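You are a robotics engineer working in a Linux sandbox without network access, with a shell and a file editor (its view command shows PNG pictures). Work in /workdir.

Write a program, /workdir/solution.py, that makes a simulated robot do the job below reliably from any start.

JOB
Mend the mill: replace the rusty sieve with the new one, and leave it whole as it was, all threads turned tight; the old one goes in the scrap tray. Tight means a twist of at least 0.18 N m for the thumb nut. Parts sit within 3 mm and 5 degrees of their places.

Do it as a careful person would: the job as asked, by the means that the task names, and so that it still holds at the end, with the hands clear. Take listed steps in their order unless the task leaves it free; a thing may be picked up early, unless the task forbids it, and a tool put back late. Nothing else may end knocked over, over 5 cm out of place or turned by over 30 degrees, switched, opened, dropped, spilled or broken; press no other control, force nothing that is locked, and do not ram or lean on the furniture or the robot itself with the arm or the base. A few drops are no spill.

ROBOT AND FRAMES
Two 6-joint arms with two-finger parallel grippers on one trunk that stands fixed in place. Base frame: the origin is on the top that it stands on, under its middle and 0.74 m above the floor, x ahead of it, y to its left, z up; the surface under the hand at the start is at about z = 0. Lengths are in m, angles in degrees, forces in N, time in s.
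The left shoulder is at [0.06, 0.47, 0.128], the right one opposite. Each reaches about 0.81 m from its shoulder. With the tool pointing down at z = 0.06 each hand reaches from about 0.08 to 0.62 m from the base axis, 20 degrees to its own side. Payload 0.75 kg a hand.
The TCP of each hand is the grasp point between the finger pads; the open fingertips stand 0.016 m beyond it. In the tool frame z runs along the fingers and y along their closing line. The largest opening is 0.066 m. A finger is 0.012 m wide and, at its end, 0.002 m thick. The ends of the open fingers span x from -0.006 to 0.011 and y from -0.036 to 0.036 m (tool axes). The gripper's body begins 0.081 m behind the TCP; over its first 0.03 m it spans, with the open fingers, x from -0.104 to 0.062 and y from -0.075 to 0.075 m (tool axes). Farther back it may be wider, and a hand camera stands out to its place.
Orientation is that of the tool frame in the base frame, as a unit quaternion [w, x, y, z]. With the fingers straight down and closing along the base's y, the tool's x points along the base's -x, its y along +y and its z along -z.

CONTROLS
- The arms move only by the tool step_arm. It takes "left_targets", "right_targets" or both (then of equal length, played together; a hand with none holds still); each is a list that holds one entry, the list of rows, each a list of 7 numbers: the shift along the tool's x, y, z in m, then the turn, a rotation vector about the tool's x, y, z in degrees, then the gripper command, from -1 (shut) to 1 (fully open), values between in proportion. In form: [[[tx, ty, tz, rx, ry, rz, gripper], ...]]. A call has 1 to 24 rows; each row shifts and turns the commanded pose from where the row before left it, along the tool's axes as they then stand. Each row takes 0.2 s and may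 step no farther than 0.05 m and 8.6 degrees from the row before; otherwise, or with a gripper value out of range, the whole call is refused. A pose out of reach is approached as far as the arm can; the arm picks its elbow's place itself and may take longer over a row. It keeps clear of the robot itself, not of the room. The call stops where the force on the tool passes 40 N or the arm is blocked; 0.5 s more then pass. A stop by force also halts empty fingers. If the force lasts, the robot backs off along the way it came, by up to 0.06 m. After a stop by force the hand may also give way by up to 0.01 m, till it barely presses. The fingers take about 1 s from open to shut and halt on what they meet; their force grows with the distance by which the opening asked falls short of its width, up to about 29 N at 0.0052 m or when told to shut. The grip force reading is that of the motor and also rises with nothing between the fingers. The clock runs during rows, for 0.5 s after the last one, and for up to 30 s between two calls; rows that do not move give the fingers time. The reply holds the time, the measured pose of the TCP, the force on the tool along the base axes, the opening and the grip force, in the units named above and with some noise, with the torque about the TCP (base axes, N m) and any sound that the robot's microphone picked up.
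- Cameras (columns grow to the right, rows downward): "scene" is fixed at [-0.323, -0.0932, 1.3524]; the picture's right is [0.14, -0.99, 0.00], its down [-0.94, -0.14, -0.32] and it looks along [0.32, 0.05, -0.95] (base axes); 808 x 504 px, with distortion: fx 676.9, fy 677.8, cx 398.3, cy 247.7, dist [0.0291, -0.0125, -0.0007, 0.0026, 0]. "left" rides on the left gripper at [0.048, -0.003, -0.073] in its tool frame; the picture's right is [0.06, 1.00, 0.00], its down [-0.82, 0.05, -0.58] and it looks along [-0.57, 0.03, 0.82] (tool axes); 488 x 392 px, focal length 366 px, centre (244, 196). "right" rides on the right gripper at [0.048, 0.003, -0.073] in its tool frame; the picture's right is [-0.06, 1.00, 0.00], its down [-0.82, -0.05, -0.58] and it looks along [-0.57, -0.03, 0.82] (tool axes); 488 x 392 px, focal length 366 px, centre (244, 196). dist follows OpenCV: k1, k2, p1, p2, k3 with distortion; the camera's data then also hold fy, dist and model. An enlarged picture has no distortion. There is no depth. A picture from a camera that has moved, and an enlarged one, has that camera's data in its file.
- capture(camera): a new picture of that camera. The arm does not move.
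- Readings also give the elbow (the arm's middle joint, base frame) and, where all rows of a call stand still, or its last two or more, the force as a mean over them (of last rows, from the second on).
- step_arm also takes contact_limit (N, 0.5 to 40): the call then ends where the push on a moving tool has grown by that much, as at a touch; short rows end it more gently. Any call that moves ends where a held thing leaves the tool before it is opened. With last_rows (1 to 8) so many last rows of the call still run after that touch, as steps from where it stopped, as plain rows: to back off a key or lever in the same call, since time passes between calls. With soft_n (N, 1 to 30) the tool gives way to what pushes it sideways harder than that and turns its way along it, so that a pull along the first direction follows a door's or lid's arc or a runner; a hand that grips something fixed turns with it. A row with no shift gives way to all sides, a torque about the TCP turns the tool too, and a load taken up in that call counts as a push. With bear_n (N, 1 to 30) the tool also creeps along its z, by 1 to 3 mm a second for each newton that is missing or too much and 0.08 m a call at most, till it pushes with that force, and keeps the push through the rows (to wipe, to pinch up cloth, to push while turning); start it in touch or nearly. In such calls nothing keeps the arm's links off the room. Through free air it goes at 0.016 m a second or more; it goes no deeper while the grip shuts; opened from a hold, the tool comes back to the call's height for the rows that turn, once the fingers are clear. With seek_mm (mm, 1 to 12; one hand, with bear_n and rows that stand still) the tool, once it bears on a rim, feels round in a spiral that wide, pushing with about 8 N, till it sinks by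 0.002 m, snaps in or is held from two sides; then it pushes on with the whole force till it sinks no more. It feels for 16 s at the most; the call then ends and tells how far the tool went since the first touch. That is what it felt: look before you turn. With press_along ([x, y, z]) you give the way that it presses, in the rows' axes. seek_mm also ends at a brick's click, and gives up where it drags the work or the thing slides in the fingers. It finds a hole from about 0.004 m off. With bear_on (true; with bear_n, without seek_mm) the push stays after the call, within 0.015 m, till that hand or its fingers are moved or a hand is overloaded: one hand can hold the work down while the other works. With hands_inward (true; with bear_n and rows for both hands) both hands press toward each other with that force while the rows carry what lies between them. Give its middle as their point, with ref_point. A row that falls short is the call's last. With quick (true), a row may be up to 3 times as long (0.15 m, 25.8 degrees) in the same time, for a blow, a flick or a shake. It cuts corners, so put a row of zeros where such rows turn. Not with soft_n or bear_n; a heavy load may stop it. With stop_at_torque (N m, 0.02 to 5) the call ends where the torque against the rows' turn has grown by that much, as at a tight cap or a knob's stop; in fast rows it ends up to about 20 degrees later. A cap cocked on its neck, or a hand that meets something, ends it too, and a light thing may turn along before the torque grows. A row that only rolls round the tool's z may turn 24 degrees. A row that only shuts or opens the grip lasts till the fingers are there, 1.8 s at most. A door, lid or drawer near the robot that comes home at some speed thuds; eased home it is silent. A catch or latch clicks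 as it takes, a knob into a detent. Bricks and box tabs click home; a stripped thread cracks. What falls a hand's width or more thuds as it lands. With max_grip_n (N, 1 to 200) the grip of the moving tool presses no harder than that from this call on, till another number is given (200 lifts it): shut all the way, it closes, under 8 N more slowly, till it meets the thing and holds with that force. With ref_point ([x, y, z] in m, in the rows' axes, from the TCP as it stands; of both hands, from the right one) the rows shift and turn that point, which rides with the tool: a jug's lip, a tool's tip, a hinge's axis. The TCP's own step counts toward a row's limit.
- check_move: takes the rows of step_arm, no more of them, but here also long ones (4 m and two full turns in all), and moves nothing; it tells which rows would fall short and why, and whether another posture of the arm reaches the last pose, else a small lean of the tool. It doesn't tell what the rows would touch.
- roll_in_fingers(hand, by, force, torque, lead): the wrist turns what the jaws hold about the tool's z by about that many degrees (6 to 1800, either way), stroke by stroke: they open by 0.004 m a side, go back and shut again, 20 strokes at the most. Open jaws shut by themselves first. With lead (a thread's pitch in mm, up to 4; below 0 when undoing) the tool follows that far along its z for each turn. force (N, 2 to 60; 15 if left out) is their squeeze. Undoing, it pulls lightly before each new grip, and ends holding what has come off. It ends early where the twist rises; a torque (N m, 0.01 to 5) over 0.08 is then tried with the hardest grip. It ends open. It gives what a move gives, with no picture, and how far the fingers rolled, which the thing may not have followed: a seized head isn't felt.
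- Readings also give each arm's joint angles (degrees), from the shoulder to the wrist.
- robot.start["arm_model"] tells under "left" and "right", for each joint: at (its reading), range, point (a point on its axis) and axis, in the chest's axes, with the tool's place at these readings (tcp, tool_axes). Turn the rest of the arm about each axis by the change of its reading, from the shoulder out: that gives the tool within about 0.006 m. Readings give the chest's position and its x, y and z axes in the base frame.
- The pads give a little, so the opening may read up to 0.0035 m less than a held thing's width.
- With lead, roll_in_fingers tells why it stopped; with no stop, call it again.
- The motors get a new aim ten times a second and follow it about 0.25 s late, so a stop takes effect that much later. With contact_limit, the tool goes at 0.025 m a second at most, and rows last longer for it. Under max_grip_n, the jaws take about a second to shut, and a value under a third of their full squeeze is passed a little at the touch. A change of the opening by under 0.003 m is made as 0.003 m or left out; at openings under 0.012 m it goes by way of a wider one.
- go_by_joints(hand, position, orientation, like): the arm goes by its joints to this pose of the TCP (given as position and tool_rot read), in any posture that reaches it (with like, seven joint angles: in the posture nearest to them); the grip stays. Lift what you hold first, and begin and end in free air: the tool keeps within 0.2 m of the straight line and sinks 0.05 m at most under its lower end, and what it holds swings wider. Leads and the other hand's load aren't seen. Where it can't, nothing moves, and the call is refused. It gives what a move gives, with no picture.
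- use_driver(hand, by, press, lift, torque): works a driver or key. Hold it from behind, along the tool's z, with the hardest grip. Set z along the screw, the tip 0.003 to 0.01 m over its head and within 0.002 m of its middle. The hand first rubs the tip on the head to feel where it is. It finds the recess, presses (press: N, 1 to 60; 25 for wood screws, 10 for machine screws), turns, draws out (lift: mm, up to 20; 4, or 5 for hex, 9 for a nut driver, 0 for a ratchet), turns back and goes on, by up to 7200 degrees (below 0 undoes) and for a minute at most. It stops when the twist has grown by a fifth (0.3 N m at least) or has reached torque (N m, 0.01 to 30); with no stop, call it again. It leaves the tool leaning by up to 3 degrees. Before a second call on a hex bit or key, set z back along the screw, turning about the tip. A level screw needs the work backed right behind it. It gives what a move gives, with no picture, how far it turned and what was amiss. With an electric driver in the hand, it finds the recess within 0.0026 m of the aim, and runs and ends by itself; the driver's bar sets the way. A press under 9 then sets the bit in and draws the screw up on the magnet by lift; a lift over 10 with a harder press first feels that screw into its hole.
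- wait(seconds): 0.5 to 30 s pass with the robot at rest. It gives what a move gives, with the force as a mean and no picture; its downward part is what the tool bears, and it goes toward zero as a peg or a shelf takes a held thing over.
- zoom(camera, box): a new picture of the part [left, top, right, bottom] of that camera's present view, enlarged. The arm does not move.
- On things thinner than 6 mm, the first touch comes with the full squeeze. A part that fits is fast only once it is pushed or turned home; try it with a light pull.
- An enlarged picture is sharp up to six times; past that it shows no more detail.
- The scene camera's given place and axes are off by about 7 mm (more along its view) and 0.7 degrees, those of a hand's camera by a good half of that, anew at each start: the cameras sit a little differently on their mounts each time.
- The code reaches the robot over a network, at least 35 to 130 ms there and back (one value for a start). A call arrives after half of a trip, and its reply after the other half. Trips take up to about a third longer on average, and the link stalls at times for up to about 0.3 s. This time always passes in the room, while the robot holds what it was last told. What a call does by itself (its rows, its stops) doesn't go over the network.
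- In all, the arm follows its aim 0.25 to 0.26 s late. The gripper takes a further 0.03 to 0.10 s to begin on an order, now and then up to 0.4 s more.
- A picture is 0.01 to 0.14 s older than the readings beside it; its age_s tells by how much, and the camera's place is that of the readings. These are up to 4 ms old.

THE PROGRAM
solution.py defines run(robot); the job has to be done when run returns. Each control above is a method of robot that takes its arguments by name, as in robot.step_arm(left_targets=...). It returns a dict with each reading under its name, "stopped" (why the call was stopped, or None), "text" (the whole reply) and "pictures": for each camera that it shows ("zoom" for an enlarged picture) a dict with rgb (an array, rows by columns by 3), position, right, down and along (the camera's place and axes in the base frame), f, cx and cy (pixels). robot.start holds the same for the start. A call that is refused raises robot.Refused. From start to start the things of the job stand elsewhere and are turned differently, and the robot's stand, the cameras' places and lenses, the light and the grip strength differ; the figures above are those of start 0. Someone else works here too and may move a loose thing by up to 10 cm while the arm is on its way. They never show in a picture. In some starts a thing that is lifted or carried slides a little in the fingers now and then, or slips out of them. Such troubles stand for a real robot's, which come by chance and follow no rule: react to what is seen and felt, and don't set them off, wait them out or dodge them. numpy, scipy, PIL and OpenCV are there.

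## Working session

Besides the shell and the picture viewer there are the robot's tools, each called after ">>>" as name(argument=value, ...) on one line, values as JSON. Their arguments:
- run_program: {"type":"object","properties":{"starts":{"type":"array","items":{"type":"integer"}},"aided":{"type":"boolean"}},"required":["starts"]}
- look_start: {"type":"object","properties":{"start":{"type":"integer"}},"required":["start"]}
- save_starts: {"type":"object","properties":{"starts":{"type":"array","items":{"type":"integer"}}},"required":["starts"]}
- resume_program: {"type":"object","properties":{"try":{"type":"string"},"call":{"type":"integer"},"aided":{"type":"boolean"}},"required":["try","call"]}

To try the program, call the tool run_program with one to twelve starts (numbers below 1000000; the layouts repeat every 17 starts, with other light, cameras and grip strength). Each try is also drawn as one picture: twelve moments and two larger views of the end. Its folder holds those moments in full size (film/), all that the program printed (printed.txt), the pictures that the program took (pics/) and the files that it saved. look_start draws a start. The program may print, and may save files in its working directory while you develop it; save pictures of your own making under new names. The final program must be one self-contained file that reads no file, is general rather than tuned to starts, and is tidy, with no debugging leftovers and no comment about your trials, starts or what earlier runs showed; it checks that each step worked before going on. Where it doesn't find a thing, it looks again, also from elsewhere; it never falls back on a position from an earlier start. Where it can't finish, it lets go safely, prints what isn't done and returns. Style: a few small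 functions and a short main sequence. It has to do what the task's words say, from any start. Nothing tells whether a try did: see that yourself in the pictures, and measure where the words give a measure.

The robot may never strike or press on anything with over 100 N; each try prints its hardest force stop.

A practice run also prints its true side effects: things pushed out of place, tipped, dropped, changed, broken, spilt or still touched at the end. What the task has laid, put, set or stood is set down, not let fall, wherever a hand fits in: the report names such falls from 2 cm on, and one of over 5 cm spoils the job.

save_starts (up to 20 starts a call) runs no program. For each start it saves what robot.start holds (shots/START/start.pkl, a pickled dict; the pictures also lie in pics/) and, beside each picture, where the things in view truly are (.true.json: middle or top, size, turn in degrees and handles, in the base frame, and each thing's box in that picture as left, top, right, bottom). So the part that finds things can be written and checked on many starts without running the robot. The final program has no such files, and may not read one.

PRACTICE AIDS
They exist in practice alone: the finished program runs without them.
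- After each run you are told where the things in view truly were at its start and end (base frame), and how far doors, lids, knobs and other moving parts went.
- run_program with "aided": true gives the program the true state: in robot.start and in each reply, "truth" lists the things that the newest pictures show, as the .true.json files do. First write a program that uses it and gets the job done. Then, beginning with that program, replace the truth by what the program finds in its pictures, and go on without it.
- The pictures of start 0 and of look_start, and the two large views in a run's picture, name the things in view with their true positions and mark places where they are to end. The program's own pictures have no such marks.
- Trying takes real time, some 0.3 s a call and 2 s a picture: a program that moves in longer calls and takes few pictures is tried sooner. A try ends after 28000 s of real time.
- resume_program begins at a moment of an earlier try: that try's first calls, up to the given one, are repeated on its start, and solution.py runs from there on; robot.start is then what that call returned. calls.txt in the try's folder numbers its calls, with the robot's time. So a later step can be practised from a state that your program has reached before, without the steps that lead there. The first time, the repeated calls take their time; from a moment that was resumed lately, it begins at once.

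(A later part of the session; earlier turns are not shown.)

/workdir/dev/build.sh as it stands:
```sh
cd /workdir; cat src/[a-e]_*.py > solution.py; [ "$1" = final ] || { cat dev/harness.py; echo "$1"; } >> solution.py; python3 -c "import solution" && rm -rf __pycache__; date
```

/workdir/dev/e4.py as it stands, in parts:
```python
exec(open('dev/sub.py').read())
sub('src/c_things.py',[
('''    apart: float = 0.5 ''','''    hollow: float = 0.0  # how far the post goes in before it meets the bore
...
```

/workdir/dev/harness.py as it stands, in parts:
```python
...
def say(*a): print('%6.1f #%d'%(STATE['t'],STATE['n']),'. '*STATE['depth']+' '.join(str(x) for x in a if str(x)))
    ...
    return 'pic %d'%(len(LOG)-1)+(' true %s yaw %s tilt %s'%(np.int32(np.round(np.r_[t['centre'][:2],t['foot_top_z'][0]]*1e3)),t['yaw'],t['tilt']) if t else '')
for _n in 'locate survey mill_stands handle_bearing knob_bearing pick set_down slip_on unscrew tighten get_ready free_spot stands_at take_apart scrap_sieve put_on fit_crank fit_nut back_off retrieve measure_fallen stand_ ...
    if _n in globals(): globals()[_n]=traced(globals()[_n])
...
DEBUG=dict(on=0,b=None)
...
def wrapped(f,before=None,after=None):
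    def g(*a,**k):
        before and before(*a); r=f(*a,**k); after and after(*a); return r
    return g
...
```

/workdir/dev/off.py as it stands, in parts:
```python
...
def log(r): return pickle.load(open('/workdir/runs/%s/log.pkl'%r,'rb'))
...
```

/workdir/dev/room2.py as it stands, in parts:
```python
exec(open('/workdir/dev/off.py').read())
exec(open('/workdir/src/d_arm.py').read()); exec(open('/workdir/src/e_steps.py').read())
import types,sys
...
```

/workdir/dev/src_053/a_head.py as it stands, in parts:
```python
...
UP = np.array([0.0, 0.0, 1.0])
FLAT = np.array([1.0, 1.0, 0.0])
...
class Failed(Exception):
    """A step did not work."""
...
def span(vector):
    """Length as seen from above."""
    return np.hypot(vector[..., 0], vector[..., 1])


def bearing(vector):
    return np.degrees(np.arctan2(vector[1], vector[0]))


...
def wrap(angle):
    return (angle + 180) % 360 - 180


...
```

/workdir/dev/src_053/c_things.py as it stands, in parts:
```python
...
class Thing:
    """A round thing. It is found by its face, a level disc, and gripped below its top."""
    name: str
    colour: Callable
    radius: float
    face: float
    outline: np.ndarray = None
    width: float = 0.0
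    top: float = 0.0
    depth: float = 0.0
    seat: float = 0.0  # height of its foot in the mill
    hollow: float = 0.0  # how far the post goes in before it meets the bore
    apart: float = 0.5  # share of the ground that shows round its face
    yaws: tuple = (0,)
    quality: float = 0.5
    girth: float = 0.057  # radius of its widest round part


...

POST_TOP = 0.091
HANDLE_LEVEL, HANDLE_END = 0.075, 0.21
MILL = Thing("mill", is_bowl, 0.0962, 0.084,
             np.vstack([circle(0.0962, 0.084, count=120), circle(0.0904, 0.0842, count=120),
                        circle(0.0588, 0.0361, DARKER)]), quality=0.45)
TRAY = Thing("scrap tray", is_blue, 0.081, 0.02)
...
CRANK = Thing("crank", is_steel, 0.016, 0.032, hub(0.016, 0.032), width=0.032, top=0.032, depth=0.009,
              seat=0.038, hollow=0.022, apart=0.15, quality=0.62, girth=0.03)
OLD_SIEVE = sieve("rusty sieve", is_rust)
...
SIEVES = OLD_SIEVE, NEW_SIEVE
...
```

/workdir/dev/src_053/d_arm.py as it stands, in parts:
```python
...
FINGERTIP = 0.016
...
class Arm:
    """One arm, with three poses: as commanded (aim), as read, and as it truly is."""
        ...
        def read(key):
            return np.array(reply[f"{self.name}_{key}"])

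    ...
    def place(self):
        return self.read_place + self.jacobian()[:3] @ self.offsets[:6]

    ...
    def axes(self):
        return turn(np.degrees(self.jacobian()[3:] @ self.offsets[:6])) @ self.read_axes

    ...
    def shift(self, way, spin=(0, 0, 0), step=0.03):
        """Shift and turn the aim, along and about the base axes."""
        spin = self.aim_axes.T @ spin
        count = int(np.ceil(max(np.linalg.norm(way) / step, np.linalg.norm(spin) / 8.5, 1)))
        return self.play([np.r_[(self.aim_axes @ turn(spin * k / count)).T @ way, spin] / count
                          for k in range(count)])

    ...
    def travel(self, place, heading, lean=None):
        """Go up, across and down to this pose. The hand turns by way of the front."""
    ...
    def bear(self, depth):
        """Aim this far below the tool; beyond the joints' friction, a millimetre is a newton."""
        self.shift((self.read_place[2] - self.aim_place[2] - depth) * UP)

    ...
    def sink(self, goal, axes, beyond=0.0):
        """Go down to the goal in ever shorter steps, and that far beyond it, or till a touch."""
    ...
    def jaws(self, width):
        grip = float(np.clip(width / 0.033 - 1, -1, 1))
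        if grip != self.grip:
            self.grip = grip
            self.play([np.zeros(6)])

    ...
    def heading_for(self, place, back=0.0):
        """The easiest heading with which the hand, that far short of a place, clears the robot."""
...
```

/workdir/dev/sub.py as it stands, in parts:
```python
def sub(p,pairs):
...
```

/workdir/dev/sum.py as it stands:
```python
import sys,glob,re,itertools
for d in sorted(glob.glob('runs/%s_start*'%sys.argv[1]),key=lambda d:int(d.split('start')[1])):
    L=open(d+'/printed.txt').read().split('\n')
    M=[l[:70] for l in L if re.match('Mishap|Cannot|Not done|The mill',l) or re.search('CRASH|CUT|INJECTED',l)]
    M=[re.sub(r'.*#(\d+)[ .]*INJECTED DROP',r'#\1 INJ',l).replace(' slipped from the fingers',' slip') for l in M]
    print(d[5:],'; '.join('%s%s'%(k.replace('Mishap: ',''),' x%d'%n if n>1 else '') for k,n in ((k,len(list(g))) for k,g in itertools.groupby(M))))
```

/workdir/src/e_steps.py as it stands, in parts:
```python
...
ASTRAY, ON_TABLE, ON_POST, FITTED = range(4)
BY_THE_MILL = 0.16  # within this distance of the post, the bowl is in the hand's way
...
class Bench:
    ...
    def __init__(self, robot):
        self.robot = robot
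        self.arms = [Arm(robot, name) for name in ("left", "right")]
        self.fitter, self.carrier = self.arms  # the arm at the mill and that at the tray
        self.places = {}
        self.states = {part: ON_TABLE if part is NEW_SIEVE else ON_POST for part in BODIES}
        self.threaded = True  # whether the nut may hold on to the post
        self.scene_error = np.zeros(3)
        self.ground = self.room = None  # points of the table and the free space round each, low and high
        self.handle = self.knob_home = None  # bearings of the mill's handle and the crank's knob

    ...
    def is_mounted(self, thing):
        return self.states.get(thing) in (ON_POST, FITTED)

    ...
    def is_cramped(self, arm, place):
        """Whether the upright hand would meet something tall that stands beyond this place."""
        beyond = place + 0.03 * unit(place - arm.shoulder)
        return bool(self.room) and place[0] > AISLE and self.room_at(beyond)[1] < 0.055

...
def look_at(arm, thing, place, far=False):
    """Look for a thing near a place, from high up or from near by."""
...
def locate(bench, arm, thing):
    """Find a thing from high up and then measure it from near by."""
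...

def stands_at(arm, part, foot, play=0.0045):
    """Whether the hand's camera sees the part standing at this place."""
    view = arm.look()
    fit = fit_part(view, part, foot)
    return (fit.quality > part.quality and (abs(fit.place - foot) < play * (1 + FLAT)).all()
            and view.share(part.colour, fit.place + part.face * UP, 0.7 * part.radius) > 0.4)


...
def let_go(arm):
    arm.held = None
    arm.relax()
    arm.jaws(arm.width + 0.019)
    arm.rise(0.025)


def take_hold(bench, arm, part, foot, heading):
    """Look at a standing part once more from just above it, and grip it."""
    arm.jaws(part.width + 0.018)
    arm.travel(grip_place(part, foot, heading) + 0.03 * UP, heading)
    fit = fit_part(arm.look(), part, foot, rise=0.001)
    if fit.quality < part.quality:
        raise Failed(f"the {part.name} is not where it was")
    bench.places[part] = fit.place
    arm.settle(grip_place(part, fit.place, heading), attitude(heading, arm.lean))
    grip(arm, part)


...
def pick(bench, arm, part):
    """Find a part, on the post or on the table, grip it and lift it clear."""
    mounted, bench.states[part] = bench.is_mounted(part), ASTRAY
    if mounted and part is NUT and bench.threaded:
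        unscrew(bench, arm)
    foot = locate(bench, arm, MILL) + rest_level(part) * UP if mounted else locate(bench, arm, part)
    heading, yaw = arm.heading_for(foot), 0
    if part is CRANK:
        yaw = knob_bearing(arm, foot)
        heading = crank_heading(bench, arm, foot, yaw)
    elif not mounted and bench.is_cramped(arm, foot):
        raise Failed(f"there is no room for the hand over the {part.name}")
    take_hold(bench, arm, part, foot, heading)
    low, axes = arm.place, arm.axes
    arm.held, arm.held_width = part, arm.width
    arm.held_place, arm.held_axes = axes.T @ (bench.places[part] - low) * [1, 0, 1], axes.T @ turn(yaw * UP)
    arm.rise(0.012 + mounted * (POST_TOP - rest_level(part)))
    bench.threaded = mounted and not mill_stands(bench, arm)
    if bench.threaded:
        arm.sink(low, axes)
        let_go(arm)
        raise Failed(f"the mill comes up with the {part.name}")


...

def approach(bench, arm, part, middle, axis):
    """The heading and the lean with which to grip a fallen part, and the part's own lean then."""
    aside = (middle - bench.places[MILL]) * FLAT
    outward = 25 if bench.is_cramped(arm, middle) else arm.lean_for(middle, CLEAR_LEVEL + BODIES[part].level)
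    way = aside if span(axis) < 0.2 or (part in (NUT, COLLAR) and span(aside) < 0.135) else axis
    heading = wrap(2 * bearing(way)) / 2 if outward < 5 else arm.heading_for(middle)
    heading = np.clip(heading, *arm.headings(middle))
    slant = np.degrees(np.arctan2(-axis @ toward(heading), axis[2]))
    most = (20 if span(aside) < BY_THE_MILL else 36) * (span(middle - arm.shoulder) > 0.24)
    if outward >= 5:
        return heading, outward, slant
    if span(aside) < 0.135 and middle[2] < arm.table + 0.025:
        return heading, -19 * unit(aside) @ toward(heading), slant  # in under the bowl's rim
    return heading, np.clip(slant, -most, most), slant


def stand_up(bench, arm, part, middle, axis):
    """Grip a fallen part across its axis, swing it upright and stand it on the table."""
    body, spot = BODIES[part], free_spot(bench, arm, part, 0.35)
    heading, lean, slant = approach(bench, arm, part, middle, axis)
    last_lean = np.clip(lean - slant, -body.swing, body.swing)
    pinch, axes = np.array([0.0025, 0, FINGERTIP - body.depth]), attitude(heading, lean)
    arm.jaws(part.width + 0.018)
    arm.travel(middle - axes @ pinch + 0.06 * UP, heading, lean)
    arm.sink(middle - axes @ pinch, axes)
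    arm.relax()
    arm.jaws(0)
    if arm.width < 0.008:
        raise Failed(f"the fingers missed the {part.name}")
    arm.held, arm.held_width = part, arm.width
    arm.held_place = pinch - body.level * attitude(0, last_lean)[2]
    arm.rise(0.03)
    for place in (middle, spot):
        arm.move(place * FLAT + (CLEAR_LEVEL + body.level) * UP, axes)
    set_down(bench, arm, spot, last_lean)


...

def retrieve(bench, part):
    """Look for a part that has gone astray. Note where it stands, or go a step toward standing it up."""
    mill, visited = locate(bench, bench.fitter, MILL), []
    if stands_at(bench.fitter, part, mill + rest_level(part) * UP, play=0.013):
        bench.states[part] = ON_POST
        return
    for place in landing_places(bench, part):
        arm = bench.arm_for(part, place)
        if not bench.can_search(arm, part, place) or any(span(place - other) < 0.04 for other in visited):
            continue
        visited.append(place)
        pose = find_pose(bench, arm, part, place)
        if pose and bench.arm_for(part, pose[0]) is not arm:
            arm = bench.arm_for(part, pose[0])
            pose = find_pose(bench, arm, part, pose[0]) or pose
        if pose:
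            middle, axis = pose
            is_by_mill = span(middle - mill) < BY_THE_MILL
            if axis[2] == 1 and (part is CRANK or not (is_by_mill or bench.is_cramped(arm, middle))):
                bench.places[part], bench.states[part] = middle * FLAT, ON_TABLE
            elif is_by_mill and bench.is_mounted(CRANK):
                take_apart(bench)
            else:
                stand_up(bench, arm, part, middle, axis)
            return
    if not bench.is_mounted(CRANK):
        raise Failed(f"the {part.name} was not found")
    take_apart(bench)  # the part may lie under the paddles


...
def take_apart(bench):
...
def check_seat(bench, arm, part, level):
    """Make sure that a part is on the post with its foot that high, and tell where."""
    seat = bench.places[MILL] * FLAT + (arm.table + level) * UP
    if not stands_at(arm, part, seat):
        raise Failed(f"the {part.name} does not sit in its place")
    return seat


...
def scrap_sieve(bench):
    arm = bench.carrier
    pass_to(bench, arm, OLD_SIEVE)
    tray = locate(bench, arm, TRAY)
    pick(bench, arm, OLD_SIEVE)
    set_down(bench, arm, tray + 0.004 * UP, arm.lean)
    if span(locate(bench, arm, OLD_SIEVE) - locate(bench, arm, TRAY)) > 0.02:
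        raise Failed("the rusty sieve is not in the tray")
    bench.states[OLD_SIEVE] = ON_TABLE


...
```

>>> run_program(starts=[12047,170,171,172,174,176,179,186], aided=true)

```text
start 12047: the program ran to its end; ended at 1058 s after 883 calls; force stops 0; side effects: none; picture: runs/056_start12047/film.png
truly, at the start (base frame, m): food mill bowl middle [0.17, 0.072, 0.046], turned -91.0 degrees; new sieve middle [0.073, -0.208, 0.012], turned -76.0 degrees; paddle crank middle [0.164, 0.01, 0.088], turned -111.0 degrees; thumb nut middle [0.171, 0.022, 0.091], turned -91.0 degrees; rusty sieve middle [0.171, 0.022, 0.048], turned -91.0 degrees; scrap top [0.241, -0.252, 0.004], turned -87.0 degrees; food mill leaflet middle [0.454, 0.032, 0.133], turned -85.0 degrees; scrap tray middle [0.241, -0.252, 0.011], turned -87.0 degrees
truly, at the end (base frame, m): food mill bowl middle [0.171, 0.061, 0.046], turned -87.0 degrees; new sieve middle [0.174, 0.012, 0.048], turned -82.0 degrees; paddle crank middle [0.169, -0.001, 0.088], turned -108.0 degrees; brass collar middle [0.175, 0.012, 0.076], turned -99.0 degrees; thumb nut middle [0.175, 0.012, 0.091], turned 51.0 degrees; rusty sieve middle [0.242, -0.25, 0.016], turned -108.0 degrees; scrap top [0.241, -0.252, 0.004], turned -87.0 degrees; scrap tray middle [0.241, -0.252, 0.011], turned -87.0 degrees; canning jar middle [0.54, 0.47, 0.059], turned -76.0 degrees

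start 170: the program ran to its end; ended at 1151 s after 999 calls; force stops 0; side effects: none; picture: runs/056_start170/film.png
truly, at the start (base frame, m): food mill bowl middle [0.192, 0.122, 0.046], turned -80.0 degrees; new sieve middle [0.018, -0.193, 0.012], turned -113.0 degrees; paddle crank middle [0.198, 0.06, 0.088], turned -100.0 degrees; brass collar middle [0.202, 0.073, 0.076], turned -80.0 degrees; thumb nut middle [0.202, 0.073, 0.091], turned -80.0 degrees; rusty sieve middle [0.202, 0.073, 0.048], turned -80.0 degrees; scrap top [0.203, -0.269, 0.004], turned -87.0 degrees; food mill leaflet middle [0.493, 0.033, 0.133], turned -88.0 degrees; scrap tray middle [0.203, -0.269, 0.011], turned -87.0 degrees; canning jar middle [0.54, 0.47, 0.059], turned -76.0 degrees
truly, at the end (base frame, m): food mill bowl middle [0.2, 0.12, 0.046], turned -76.0 degrees; new sieve middle [0.212, 0.073, 0.048], turned -124.0 degrees; paddle crank middle [0.208, 0.058, 0.088], turned -97.0 degrees; brass collar middle [0.213, 0.072, 0.076], turned -79.0 degrees; thumb nut middle [0.212, 0.072, 0.091], turned 45.0 degrees; rusty sieve middle [0.199, -0.268, 0.016], turned -100.0 degrees; canning jar middle [0.51, 0.58, 0.059], turned -101.0 degrees; scrap tray middle [0.203, -0.269, 0.011], turned -87.0 degrees; canning jar middle [0.54, 0.47, 0.059], turned -76.0 degrees

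start 171: the program ran to its end; ended at 1122 s after 960 calls; force stops 0; side effects: none; picture: runs/056_start171/film.png
truly, at the start (base frame, m): food mill bowl middle [0.2, -0.124, 0.046], turned 99.0 degrees; new sieve middle [0.277, 0.17, 0.012], turned 75.0 degrees; paddle crank middle [0.197, -0.062, 0.088], turned 79.0 degrees; thumb nut middle [0.192, -0.076, 0.091], turned 99.0 degrees; rusty sieve middle [0.192, -0.076, 0.048], turned 99.0 degrees; scrap top [0.043, 0.176, 0.004], turned 86.0 degrees; scrap tray middle [0.043, 0.176, 0.011], turned 86.0 degrees
truly, at the end (base frame, m): food mill bowl middle [0.197, -0.107, 0.046], turned 97.0 degrees; new sieve middle [0.19, -0.059, 0.048], turned 49.0 degrees; paddle crank middle [0.196, -0.045, 0.088], turned 75.0 degrees; brass collar middle [0.191, -0.059, 0.076], turned 81.0 degrees; thumb nut middle [0.19, -0.059, 0.091], turned 24.0 degrees; rusty sieve middle [0.042, 0.175, 0.016], turned 113.0 degrees; scrap top [0.043, 0.176, 0.004], turned 85.0 degrees; scrap tray middle [0.043, 0.176, 0.011], turned 85.0 degrees

start 172: the program ran to its end; ended at 1132 s after 1021 calls; force stops 0; side effects: none; picture: runs/056_start172/film.png
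truly, at the start (base frame, m): food mill bowl middle [0.207, 0.104, 0.046], turned -104.0 degrees; new sieve middle [0.045, -0.201, 0.012], turned -122.0 degrees; paddle crank middle [0.186, 0.045, 0.088], turned -124.0 degrees; thumb nut middle [0.195, 0.056, 0.091], turned -104.0 degrees; rusty sieve middle [0.195, 0.056, 0.048], turned -104.0 degrees; scrap top [0.242, -0.245, 0.004], turned -73.0 degrees; food mill leaflet middle [0.464, 0.045, 0.133], turned -93.0 degrees; scrap tray middle [0.242, -0.245, 0.011], turned -73.0 degrees; canning jar middle [0.54, 0.47, 0.059], turned -76.0 degrees
truly, at the end (base frame, m): food mill bowl middle [0.204, 0.095, 0.046], turned -107.0 degrees; new sieve middle [0.191, 0.048, 0.048], turned -83.0 degrees; paddle crank middle [0.181, 0.037, 0.088], turned -126.0 degrees; brass collar middle [0.19, 0.047, 0.076], turned -106.0 degrees; thumb nut middle [0.191, 0.047, 0.091], turned -11.0 degrees; rusty sieve middle [0.244, -0.245, 0.016], turned -130.0 degrees; scrap top [0.243, -0.245, 0.004], turned -73.0 degrees; canning jar middle [0.54, 0.47, 0.059], turned -76.0 degrees; scrap tray middle [0.243, -0.245, 0.011], turned -73.0 degrees

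start 174: the program ran to its end; ended at 1437 s after 1303 calls; force stops 0; side effects: none; picture: runs/056_start174/film.png
truly, at the start (base frame, m): food mill bowl middle [0.21, 0.118, 0.046], turned -88.0 degrees; new sieve middle [0.021, -0.238, 0.012], turned -76.0 degrees; paddle crank middle [0.207, 0.056, 0.088], turned -108.0 degrees; thumb nut middle [0.213, 0.069, 0.091], turned -88.0 degrees; rusty sieve middle [0.213, 0.069, 0.048], turned -88.0 degrees; scrap top [0.234, -0.237, 0.004], turned -54.0 degrees; scrap tray middle [0.234, -0.237, 0.011], turned -54.0 degrees; food mill leaflet middle [0.494, -0.037, 0.133], turned -91.0 degrees
truly, at the end (base frame, m): food mill bowl middle [0.212, 0.112, 0.046], turned -87.0 degrees; new sieve middle [0.216, 0.063, 0.048], turned -84.0 degrees; paddle crank middle [0.209, 0.051, 0.088], turned -108.0 degrees; thumb nut middle [0.216, 0.063, 0.091], turned -5.0 degrees; rusty sieve middle [0.236, -0.235, 0.016], turned -102.0 degrees; scrap top [0.234, -0.236, 0.004], turned -54.0 degrees; canning jar middle [0.54, 0.47, 0.059], turned -76.0 degrees; scrap tray middle [0.234, -0.236, 0.011], turned -54.0 degrees

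start 176: the program ran to its end; ended at 1108 s after 995 calls; force stops 0; side effects: none; picture: runs/056_start176/film.png
truly, at the start (base frame, m): food mill bowl middle [0.201, 0.096, 0.046], turned -111.0 degrees; new sieve middle [0.026, -0.171, 0.012], turned -88.0 degrees; paddle crank middle [0.174, 0.04, 0.088], turned -131.0 degrees; brass collar middle [0.185, 0.049, 0.076], turned -111.0 degrees; thumb nut middle [0.185, 0.049, 0.091], turned -111.0 degrees; rusty sieve middle [0.185, 0.049, 0.048], turned -111.0 degrees; scrap top [0.213, -0.194, 0.004], turned -97.0 degrees; scrap tray middle [0.213, -0.194, 0.011], turned -97.0 degrees; food mill leaflet middle [0.478, 0.065, 0.133], turned -85.0 degrees
truly, at the end (base frame, m): food mill bowl middle [0.21, 0.084, 0.046], turned -116.0 degrees; new sieve middle [0.189, 0.04, 0.048], turned -63.0 degrees; paddle crank middle [0.178, 0.031, 0.088], turned -136.0 degrees; brass collar middle [0.189, 0.039, 0.076], turned -132.0 degrees; thumb nut middle [0.189, 0.04, 0.091], turned 36.0 degrees; rusty sieve middle [0.214, -0.194, 0.016], turned -126.0 degrees; scrap top [0.213, -0.194, 0.004], turned -97.0 degrees; canning jar middle [0.51, 0.58, 0.059], turned -101.0 degrees; canning jar middle [0.54, 0.47, 0.059], turned -76.0 degrees; scrap tray middle [0.213, -0.194, 0.011], turned -97.0 degrees

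start 179: the program ran to its end; ended at 1159 s after 1027 calls; force stops 0; side effects: none; picture: runs/056_start179/film.png
truly, at the start (base frame, m): food mill bowl middle [0.18, 0.14, 0.046], turned -83.0 degrees; new sieve middle [0.012, -0.18, 0.012], turned -96.0 degrees; paddle crank middle [0.182, 0.078, 0.088], turned -103.0 degrees; brass collar middle [0.187, 0.091, 0.076], turned -83.0 degrees; thumb nut middle [0.187, 0.091, 0.091], turned -83.0 degrees; rusty sieve middle [0.187, 0.091, 0.048], turned -83.0 degrees; scrap top [0.219, -0.243, 0.004], turned -113.0 degrees; food mill leaflet middle [0.468, 0.115, 0.133], turned -93.0 degrees; scrap tray middle [0.219, -0.243, 0.011], turned -113.0 degrees; canning jar middle [0.54, 0.47, 0.059], turned -76.0 degrees
truly, at the end (base frame, m): food mill bowl middle [0.183, 0.135, 0.046], turned -83.0 degrees; new sieve middle [0.189, 0.086, 0.048], turned -61.0 degrees; paddle crank middle [0.185, 0.073, 0.088], turned -102.0 degrees; brass collar middle [0.189, 0.087, 0.076], turned -84.0 degrees; thumb nut middle [0.189, 0.086, 0.091], turned 179.0 degrees; rusty sieve middle [0.219, -0.24, 0.016], turned -103.0 degrees; scrap top [0.219, -0.243, 0.004], turned -113.0 degrees; scrap tray middle [0.219, -0.243, 0.011], turned -113.0 degrees; food mill leaflet middle [0.468, 0.115, 0.133], turned -93.0 degrees

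start 186: the program ran to its end; ended at 1065 s after 941 calls; force stops 0; side effects: none; picture: runs/056_start186/film.png
truly, at the start (base frame, m): food mill bowl middle [0.21, 0.06, 0.046], turned -77.0 degrees; new sieve middle [0.072, -0.261, 0.012], turned -103.0 degrees; paddle crank middle [0.219, -0.002, 0.088], turned -97.0 degrees; thumb nut middle [0.222, 0.012, 0.091], turned -77.0 degrees; rusty sieve middle [0.222, 0.012, 0.048], turned -77.0 degrees; scrap top [0.283, -0.248, 0.004], turned -77.0 degrees; scrap tray middle [0.283, -0.248, 0.011], turned -77.0 degrees; food mill leaflet middle [0.49, 0.147, 0.133], turned -93.0 degrees
truly, at the end (base frame, m): food mill bowl middle [0.212, 0.056, 0.046], turned -75.0 degrees; new sieve middle [0.225, 0.009, 0.048], turned -129.0 degrees; paddle crank middle [0.222, -0.006, 0.088], turned -96.0 degrees; brass collar middle [0.225, 0.008, 0.076], turned -86.0 degrees; thumb nut middle [0.226, 0.008, 0.091], turned 36.0 degrees; rusty sieve middle [0.285, -0.245, 0.016], turned -110.0 degrees; scrap top [0.283, -0.248, 0.004], turned -77.0 degrees; canning jar middle [0.51, 0.58, 0.059], turned -101.0 degrees; canning jar middle [0.54, 0.47, 0.059], turned -76.0 degrees; scrap tray middle [0.283, -0.248, 0.011], turned -77.0 degrees; food mill leaflet middle [0.49, 0.147, 0.133], turned -93.0 degrees
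```

```bash
cd /workdir; rm -rf dev/src_056; cp -r src dev/src_056; python3 dev/sum.py 056; grep -c "> put_on" runs/056_*/printed.txt | sed 's/.*start//;s/.printed.txt//' | tr '\n' ' '; echo; grep "> stand_up\|> put_on\|FAILED" runs/056_start12047/printed.txt | cut -c 1-110; grep -B1 FAILED runs/056_start174/printed.txt | cut -c 1-190 | head -12
```

```text
056_start170 the new sieve is not where it was.; The mill is mended.
056_start171 The mill is mended.
056_start172 the new sieve is not where it was.; The mill is mended.
056_start174 the crank is not where it was. x2; the crank slip. x3; the brass collar has shifted in the fingers.; The mill is mended.
056_start176 the fingers missed the brass collar.; The mill is mended.
056_start179 the fingers missed the brass collar.; the fingers missed the thumb nut.; The mill is mended.
056_start186 The mill is mended.
056_start12047 the brass collar slip.; the brass collar is not where it was.; The mill is mended.
12047:4 170:5 171:4 172:5 174:5 176:4 179:5 186:4 
 518.3 #444 > put_on new sieve
 670.0 #581 > put_on brass collar
 695.0 #604 . . FAILED the brass collar slipped from the fingers
 715.1 #622 > put_on brass collar
 734.5 #638 . . FAILED the brass collar is not where it was
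 756.0 #657 > put_on brass collar
 672.0 #624 . . < fit_thing crank [216.7  65.4  36.7] = Fit([215.8  65.8  37.4] tilt 0.1 q 0.61 seen 1.00) pic 94 true [201  58  38] yaw -153.0 tilt 1
 672.0 #624 . . FAILED the crank is not where it was
--
 700.2 #648 . . < fit_thing crank [216.9  65.2  36.7] = Fit([215.9  66.   37.2] tilt 0.1 q 0.53 seen 1.00) pic 101 true [201  58  38] yaw -153.0 tilt 1
 700.2 #648 . . FAILED the crank is not where it was
--
 743.1 #685 . . . NOTE ['stopped in row 3 (left hand): the held thing left the tool; the commanded pose is now the measured one']
 743.1 #685 . . . FAILED the crank slipped from the fingers
--
 802.2 #735 . . > set_down left [335. 395.  -1.] -10
 811.9 #743 . . . . FAILED the crank slipped from the fingers
--
```

```bash
cd /workdir; cat > /tmp/e.py <<'E'
exec(open('dev/sub.py').read())
sub('src/c_things.py',[('''    quality: float = 0.5
''','''    quality: float = 0.5  # of a fit that counts as the thing
    faintness: float = 0.0  # how much less will do where it is known to be
'''),('quality=0.62, girth=0.03)','quality=0.62, faintness=0.14, girth=0.03)')])
sub('src/e_steps.py',[('def stands_at(arm, part, foot, play=0.0045):','def stands_at(arm, part, foot, play=0.0045, faintness=0.0):'),
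('    return (fit.quality > part.quality and (abs','    return (fit.quality > part.quality - faintness and (abs'),
('''    if fit.quality < part.quality:
        raise Failed(f"the {part.name} is not where it was")''','''    if fit.quality < part.quality - part.faintness:
        raise Failed(f"the {part.name} is not where it was")'''),
('    if not stands_at(arm, part, seat):','    if not stands_at(arm, part, seat, faintness=part.faintness):')])
E
python3 /tmp/e.py; awk 'length>110' src/*.py; ls runs/056_start12047/state_*; grep "ATTEMPT 1" runs/056_start12047/printed.txt; grep -n capture runs/055_start12047/calls.txt | awk -F: '$1>415 && $1<490 {printf "%s ", $2}' | sed 's/ s capture//g'
```

```text
runs/056_start12047/state_0.pkl
runs/056_start12047/state_391.pkl
runs/056_start12047/state_444.pkl
runs/056_start12047/state_604.pkl
runs/056_start12047/state_638.pkl
runs/056_start12047/state_875.pkl
runs/056_start12047/state_88.pkl
  96.8 #88 ATTEMPT 1 1
416 483.5 418 484.7 420 486.9 423 489.9 426 491.8 428 496.2 431 499.0 434 500.9 437 502.7 460 535.4 461 535.6 463 536.8 465 539.0 468 542.2 471 544.0 474 548.4 476 550.6 478 552.8 480 555.0 486 564.4 488 566.1 
```

```bash
cd /workdir; sh dev/build.sh "RESUME='/workdir/runs/056_start12047/state_88.pkl'; MAXPICS=330
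def FIX(b):
    b.states.update({NUT:ON_TABLE,COLLAR:ON_TABLE,CRANK:ASTRAY}); b.threaded=False
    b.places.update({NUT:np.array([.296,.43,0]),COLLAR:np.array([.337,.355,0]),CRANK:b.places[MILL]+CRANK.seat*UP})"
```

```text
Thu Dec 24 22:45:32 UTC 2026
```

>>> resume_program(try="055_start12047", call=461, aided=true)

```text
start 12047: the program ran to its end; ended at 1782 s after 1009 calls; force stops 0; side effects: none; picture: runs/057_start12047/film.png
truly, at the start (base frame, m): food mill bowl middle [0.17, 0.072, 0.046], turned -91.0 degrees; new sieve middle [0.073, -0.208, 0.012], turned -76.0 degrees; paddle crank middle [0.164, 0.01, 0.088], turned -111.0 degrees; thumb nut middle [0.171, 0.022, 0.091], turned -91.0 degrees; rusty sieve middle [0.171, 0.022, 0.048], turned -91.0 degrees; scrap top [0.241, -0.252, 0.004], turned -87.0 degrees; food mill leaflet middle [0.454, 0.032, 0.133], turned -85.0 degrees; scrap tray middle [0.241, -0.252, 0.011], turned -87.0 degrees
truly, at the end (base frame, m): food mill bowl middle [0.173, 0.066, 0.046], turned -86.0 degrees; new sieve middle [0.177, 0.017, 0.048], turned -80.0 degrees; paddle crank middle [0.172, 0.003, 0.088], turned -109.0 degrees; brass collar middle [0.178, 0.016, 0.076], turned 129.0 degrees; thumb nut middle [0.178, 0.016, 0.091], turned -102.0 degrees; rusty sieve middle [0.422, -0.432, 0.016], turned -153.0 degrees; scrap top [0.42, -0.433, 0.004], turned -150.0 degrees; scrap tray middle [0.42, -0.433, 0.011], turned -150.0 degrees; food mill leaflet middle [0.454, 0.032, 0.133], turned -85.0 degrees
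```

```bash
cd /workdir; python3 dev/sum.py 057; grep "> stand_up\|FAILED\|> set_down\|< free_spot\|< measure_f\|NOTE" runs/057_start12047/printed.txt | cut -c 1-150 | head -24; python3 - <<'E'
exec(open('/workdir/dev/off.py').read())
L=log('057_start12047'); old={}
for i,e in enumerate(L[:110]):
    for t in e['truth'] or []:
        if t['name'] in('scrap tray','paddle crank'):
            v=(t['centre'],t['yaw'],t['tilt'])
            if t['name'] not in old or np.abs(np.subtract(v[0],old[t['name']][0])).max()>0.003: print(i,e['n'],t['name'],v); old[t['name']]=v
E
```

```text
057_start12047 the crank slip.; the brass collar slip.
 589.9 #130 . < measure_fallen right crank [ 136.2 -204.2   50. ] 0.33 30 = [ 145.4 -202.2   14.4] [-144.4 -495.2 -856.7]
 603.0 #139 . < measure_fallen right crank [ 145.4 -202.2   14.4] 0.22 48 = [ 145.4 -202.7   14.2] [-205.5 -586.7 -783.3]
 603.0 #139 . > stand_up right crank [ 145.4 -202.7   14.2] [-205.5 -586.7 -783.3]
 603.0 #139 . . < free_spot right crank 0.35 = [ 430.  -310.    -0.6]
 652.2 #180 . . > set_down right [ 430.  -310.    -0.6] -10
 701.4 #218 . < measure_fallen right crank [ 430. -310.   50.] 0.33 30 = [ 410.1 -305.3   14.4] [-487.1 -189.  -852.7]
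 715.0 #227 . < measure_fallen right crank [ 410.1 -305.3   14.4] 0.22 48 = [ 409.9 -305.9   14.4] [-487.1 -189.  -852.7]
 715.0 #227 . > stand_up right crank [ 409.9 -305.9   14.4] [-487.1 -189.  -852.7]
 715.0 #227 . . < free_spot right crank 0.35 = [ 430.  -310.    -0.6]
 739.1 #245 . . > set_down right [ 430.  -310.    -0.6] -10
 791.7 #286 . < measure_fallen right crank [ 430. -310.   50.] 0.33 30 = [ 436.8 -331.   113.6] [ -92.1 -257.   962. ]
 805.6 #295 . < measure_fallen right crank [ 436.8 -331.   113.6] 0.22 48 = [ 437.1 -332.   115.4] [ -92.1 -257.   962. ]
 805.6 #295 . > stand_up right crank [ 437.1 -332.   115.4] [ -92.1 -257.   962. ]
 805.6 #295 . . < free_spot right crank 0.35 = [ 430.  -310.    -0.6]
 826.1 #311 . . NOTE ['stopped in row 4 (right hand): the held thing left the tool; the commanded pose is now the measured one']
 826.1 #311 . . FAILED the crank slipped from the fingers
 886.1 #359 . > set_down right [ 425.6 -432.     3.4] 1.269
1215.8 #646 . . NOTE ['stopped in row 13 (left hand): the held thing left the tool; the commanded pose is now the measured one']
1215.8 #646 . . FAILED the brass collar slipped from the fingers
1252.9 #674 . < measure_fallen left brass collar [173.4  13.6  50. ] 0.33 30 = [156.   49.4  45.3] [-223.1 -106.2  969. ]
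1264.3 #683 . < measure_fallen left brass collar [156.   49.4  45.3] 0.22 27 = [155.7  48.6  45.3] [ 26.7 424.6 905. ]
1264.3 #683 . . < free_spot left crank = [205.  245.   -0.4]
1292.5 #707 . . > set_down left [205.  245.   -0.4] 0
1346.6 #753 . < measure_fallen left brass collar [173.6  13.9  50. ] 0.33 30 = [158.   50.6  44.3] [-248.3 -162.2  955. ]
0 93 paddle crank ([0.198, -0.169, 0.013], -164.0, 135)
0 93 scrap tray ([0.241, -0.253, 0.011], -87.0, 0)
21 204 paddle crank ([0.467, -0.328, 0.013], 145.0, 135)
21 204 scrap tray ([0.416, -0.425, 0.011], -149.0, 0)
32 267 paddle crank ([0.429, -0.376, 0.062], 82.0, 16)
32 267 scrap tray ([0.42, -0.433, 0.011], -150.0, 0)
45 315 paddle crank ([0.454, -0.264, 0.048], 80.0, 0)
72 491 paddle crank ([0.171, 0.031, 0.168], 115.0, 0)
74 516 paddle crank ([0.171, 0.031, 0.088], 114.0, 0)
80 545 paddle crank ([0.173, 0.031, 0.155], 111.0, 1)
81 549 paddle crank ([0.169, 0.003, 0.17], -116.0, 1)
83 565 paddle crank ([0.168, 0.005, 0.129], -117.0, 0)
84 595 paddle crank ([0.167, 0.005, 0.088], -117.0, 1)
92 652 paddle crank ([0.17, 0.003, 0.088], -105.0, 1)
```

```bash
cd /workdir; cat > /tmp/e.py <<'E'
exec(open('dev/sub.py').read())
sub('src/e_steps.py',[
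('''        self.scene_error =''','''        self.tray_slid = False
        self.scene_error ='''),
('''def approach(bench, arm, part, middle, axis):''','''def tray_wall(bench, arm, place):
    """Of a tray's wall that fingers at this place might pinch: the way out, and how far out the place is."""
    is_near = span(place - bench.places[TRAY]) < 0.16 and place[2] < arm.table + 0.035
    tray = is_near and look_at(arm, TRAY, bench.places[TRAY], far=True)
    if not tray:
        return None
    way = max((*tray.axes.T[:2], *-tray.axes.T[:2]), key=lambda way: way @ (place - tray.place))
    gap = way @ (place - tray.place) - TRAY.radius
    return (way, gap) if -0.034 < gap < 0.028 else None


def slide_tray(bench, arm, way):
    """Slide the tray a little way under the fingertips."""
    goal = locate(bench, arm, TRAY) + (TRAY_FLOOR + FINGERTIP) * UP
    arm.jaws(0.03)
    arm.travel(goal + 0.04 * UP, arm.heading_for(goal), 0)
    arm.sink(goal, arm.axes, beyond=0.005)
    arm.bear(0.012)
    arm.shift(way, step=0.005)
    bench.tray_slid = True
    let_go(arm)


def approach(bench, arm, part, middle, axis, wall):'''),
('''    heading = wrap(2 * bearing(way)) / 2 if''','''    if wall and part is not CRANK:
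        way = wall[0]
    heading = wrap(2 * bearing(way)) / 2 if'''),
('def stand_up(bench, arm, part, middle, axis):','def stand_up(bench, arm, part, middle, axis, wall):'),
('= approach(bench, arm, part, middle, axis)','= approach(bench, arm, part, middle, axis, wall)'),
('''    arm.held, arm.held_width = part, arm.width
    arm.held_place = pinch''','''    if wall and arm.width > 2 * max(body.profile)[0]:
        raise Failed(f"the fingers caught the tray with the {part.name}")
    arm.held, arm.held_width = part, arm.width
    arm.held_place = pinch'''),
('''def retrieve(bench, part):
    """Look for a part that has gone astray. Note where it stands, or go a step toward standing it up."""''','''def salvage(bench, arm, part, middle, axis):
    """Note that a stray part stands free on the table, or go a step toward that."""
    is_by_mill = span(middle - bench.places[MILL]) < BY_THE_MILL
    wall = part not in SIEVES and tray_wall(bench, arm, middle)
    if axis[2] == 1 and (part is CRANK or not (is_by_mill or wall or bench.is_cramped(arm, middle))):
        bench.places[part], bench.states[part] = middle * FLAT, ON_TABLE
    elif is_by_mill and bench.is_mounted(CRANK):
        take_apart(bench)
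    elif wall and wall[1] > 0 and part is CRANK and not bench.tray_slid:
        slide_tray(bench, arm, (wall[1] - 0.04) * wall[0])
    else:
        stand_up(bench, arm, part, middle, axis, wall)


def retrieve(bench, part):
    """Look for a part that has gone astray, and salvage it."""'''),
(('            middle, axis = pose\n','            return\n    if not bench.is_mounted(CRANK)'),'''            salvage(bench, arm, part, *pose)
'''),
('tray + 0.004 * UP','tray + TRAY_FLOOR * UP'),
])
sub('src/c_things.py',[('POST_TOP = 0.091\n','POST_TOP, TRAY_FLOOR = 0.091, 0.004\n')])
sub('dev/harness.py',[('scrap_sieve put_on','scrap_sieve tray_wall slide_tray put_on')])
E
python3 /tmp/e.py; awk 'length>110' src/*.py; cat >> dev/harness.py <<'E'
Arm.jaws=wrapped(Arm.jaws,None,lambda a,w:w==0 and DEBUG['on'] and say('GRIP',a.width))
E
cat > dev/track.py <<'E'
exec(open('/workdir/dev/off.py').read())
import sys
L=log(sys.argv[1]); old={}
for i,e in enumerate(L):
    for t in e['truth'] or []:
        if t['name'] in sys.argv[2:]:
            v=(t['centre'],t['yaw'],t['tilt'])
            if t['name'] not in old or np.abs(np.subtract(v[0],old[t['name']][0])).max()>0.003: print(i,e['n'],t['name'],v); old[t['name']]=v
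E
sh dev/build.sh "RESUME='/workdir/runs/056_start12047/state_88.pkl'; LASTSTEP=1; MAXPICS=120
def FIX(b):
    b.states.update({NUT:ON_TABLE,COLLAR:ON_TABLE,CRANK:ASTRAY}); b.threaded=b.tray_slid=False
    b.places.update({NUT:np.array([.296,.43,0]),COLLAR:np.array([.337,.355,0]),CRANK:b.places[MILL]+CRANK.seat*UP})"
```

```text
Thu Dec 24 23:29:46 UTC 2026
```

>>> resume_program(try="055_start12047", call=461, aided=true)

```text
start 12047: the program ran to its end; ended at 1117 s after 427 calls; force stops 0; side effects: fm crank is still touched; fm scrap is still touched; picture: runs/058_start12047/film.png
truly, at the start (base frame, m): food mill bowl middle [0.17, 0.072, 0.046], turned -91.0 degrees; new sieve middle [0.073, -0.208, 0.012], turned -76.0 degrees; paddle crank middle [0.164, 0.01, 0.088], turned -111.0 degrees; thumb nut middle [0.171, 0.022, 0.091], turned -91.0 degrees; rusty sieve middle [0.171, 0.022, 0.048], turned -91.0 degrees; scrap top [0.241, -0.252, 0.004], turned -87.0 degrees; food mill leaflet middle [0.454, 0.032, 0.133], turned -85.0 degrees; scrap tray middle [0.241, -0.252, 0.011], turned -87.0 degrees
truly, at the end (base frame, m): food mill bowl middle [0.171, 0.064, 0.046], turned -88.0 degrees; new sieve middle [0.073, -0.208, 0.012], turned -76.0 degrees; paddle crank middle [0.199, -0.163, 0.015], turned -175.0 degrees; brass collar middle [0.337, 0.355, 0.006], turned -48.0 degrees; thumb nut middle [0.296, 0.43, 0.01], turned -169.0 degrees; rusty sieve middle [0.174, 0.015, 0.048], turned -88.0 degrees; scrap top [0.209, -0.266, 0.004], turned -110.0 degrees; scrap tray middle [0.209, -0.266, 0.011], turned -110.0 degrees; canning jar middle [0.51, 0.58, 0.059], turned -101.0 degrees; canning jar middle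 [0.54, 0.47, 0.059], turned -76.0 degrees; food mill leaflet middle [0.454, 0.032, 0.133], turned -85.0 degrees
```

```bash
cd /workdir; grep "> stand_up\|FAILED\|> set_down\|< tray_wall\|slide_tray\|GRIP\|NOTE\|CRASH\|Error" runs/058_start12047/printed.txt | cut -c 1-150 | head -24; python3 dev/track.py 058_start12047 'scrap tray' 'paddle crank'
```

```text
 605.0 #141 . < tray_wall right [ 145.4 -202.7   14.2] = [-999.   -44.7   -0. ] 0.01645
 605.0 #141 . > slide_tray right [23.5  1.1  0. ]
 697.6 #213 . < tray_wall right [ 172.  -204.3   14.3] = [-998.5  -55.5   -0. ] 0.01104
 697.6 #213 . > stand_up right crank [ 172.  -204.3   14.3] [-117.5 -572.7 -811.3] [-998.5  -55.5   -0. ] 0.01104
 718.9 #226 . . GRIP 0.0255
 718.9 #226 . . FAILED the fingers caught the tray with the crank
 796.1 #285 . < tray_wall right [ 167.5 -202.7   14.3] = [-998.5   54.9    0. ] 0.01021
 796.1 #285 . > stand_up right crank [ 167.5 -202.7   14.3] [-117.5 -572.7 -811.3] [-998.5   54.9    0. ] 0.01021
 817.3 #298 . . GRIP 0.0255
 817.3 #298 . . FAILED the fingers caught the tray with the crank
 895.3 #356 . < tray_wall right [ 157.2 -198.8   14.2] = [-996.2   87.4    0. ] 0.01088
 895.3 #356 . > stand_up right crank [ 157.2 -198.8   14.2] [-205.5 -586.7 -783.3] [-996.2   87.4    0. ] 0.01088
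 919.9 #374 . . GRIP 0.0258
 919.9 #374 . . FAILED the fingers caught the tray with the crank
 999.6 #433 . < tray_wall right [ 151.2 -195.9   14.3] = [-988.4  152.1    0. ] 0.01085
 999.6 #433 . > stand_up right crank [ 151.2 -195.9   14.3] [-227.4 -511.5 -828.7] [-988.4  152.1    0. ] 0.01085
1019.8 #445 . . GRIP 0.0255
1019.8 #445 . . FAILED the fingers caught the tray with the crank
1097.5 #503 . < tray_wall right [ 145.7 -191.4   14.3] = [-947.4  319.9    0. ] 0.01008
1097.5 #503 . > stand_up right crank [ 145.7 -191.4   14.3] [-227.4 -511.5 -828.7] [-947.4  319.9    0. ] 0.01008
1117.0 #515 . . GRIP 0.0255
1117.0 #515 . . FAILED the fingers caught the tray with the crank
0 93 paddle crank ([0.198, -0.169, 0.013], -164.0, 135)
0 93 scrap tray ([0.241, -0.253, 0.011], -87.0, 0)
23 164 paddle crank ([0.219, -0.164, 0.013], -157.0, 135)
23 164 scrap tray ([0.265, -0.252, 0.011], -87.0, 0)
45 236 paddle crank ([0.216, -0.165, 0.013], -160.0, 135)
45 236 scrap tray ([0.254, -0.259, 0.011], -93.0, 0)
67 307 paddle crank ([0.209, -0.166, 0.013], -165.0, 135)
67 307 scrap tray ([0.242, -0.258, 0.011], -95.0, 0)
89 384 paddle crank ([0.205, -0.164, 0.013], -166.0, 135)
89 384 scrap tray ([0.232, -0.26, 0.011], -99.0, 0)
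111 454 scrap tray ([0.214, -0.267, 0.011], -109.0, 0)
```

```bash
cd /workdir && wc -l src/*.py && cat dev/build.sh && cat src/a_head.py
```

```text
   72 src/a_head.py
  264 src/b_vision.py
  141 src/c_things.py
  284 src/d_arm.py
  760 src/e_steps.py
 1521 total
cd /workdir; cat src/[a-e]_*.py > solution.py; [ "$1" = final ] || { cat dev/harness.py; echo "$1"; } >> solution.py; python3 -c "import solution" && rm -rf __pycache__; date
"""Mend the food mill: take it apart, swap the sieve and put it together again.

Places are base-frame points in metres and angles are in degrees. The place of
a thing is the middle of its foot. A heading is the way in which a hand's
camera looks, seen from above.
"""
from dataclasses import dataclass
from itertools import product
from typing import Callable

import cv2
import numpy as np
from scipy.spatial.transform import Rotation

UP = np.array([0.0, 0.0, 1.0])
FLAT = np.array([1.0, 1.0, 0.0])
WORKSPACE = np.array([[-0.2, -0.65], [0.6, 0.65]])
ROBOT_FEET = [([0, 0, 0], 0.06), ([0.06, 0.47, 0], 0.1), ([0.06, -0.47, 0], 0.1)]


class Failed(Exception):
    """A step did not work."""


# ---------------------------------------------------------------- geometry

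def turn(vector):
    return Rotation.from_rotvec(vector, degrees=True).as_matrix()


def turn_of(matrix):
    return Rotation.from_matrix(matrix).as_rotvec(degrees=True)


def unit(vector):
    return vector / np.linalg.norm(vector, axis=-1, keepdims=True)


def span(vector):
    """Length as seen from above."""
    return np.hypot(vector[..., 0], vector[..., 1])


def bearing(vector):
    return np.degrees(np.arctan2(vector[1], vector[0]))


def toward(heading):
    return turn(heading * UP)[:, 0]


def wrap(angle):
    return (angle + 180) % 360 - 180


def tilt(axes):
    return np.degrees(np.arccos(np.clip(axes[2, 2], -1, 1)))


def square(middle, half):
    return middle[:2] + np.array([[-half], [half]])


def off_robot(points, margin):
    return np.all([span(points - place) > radius + margin for place, radius in ROBOT_FEET], axis=0)


def attitude(heading, lean=0.0):
    """Tool axes with the fingers down, their tips leaning toward the heading."""
    return turn(heading * UP) @ turn([0, 180 - lean, 0])
```

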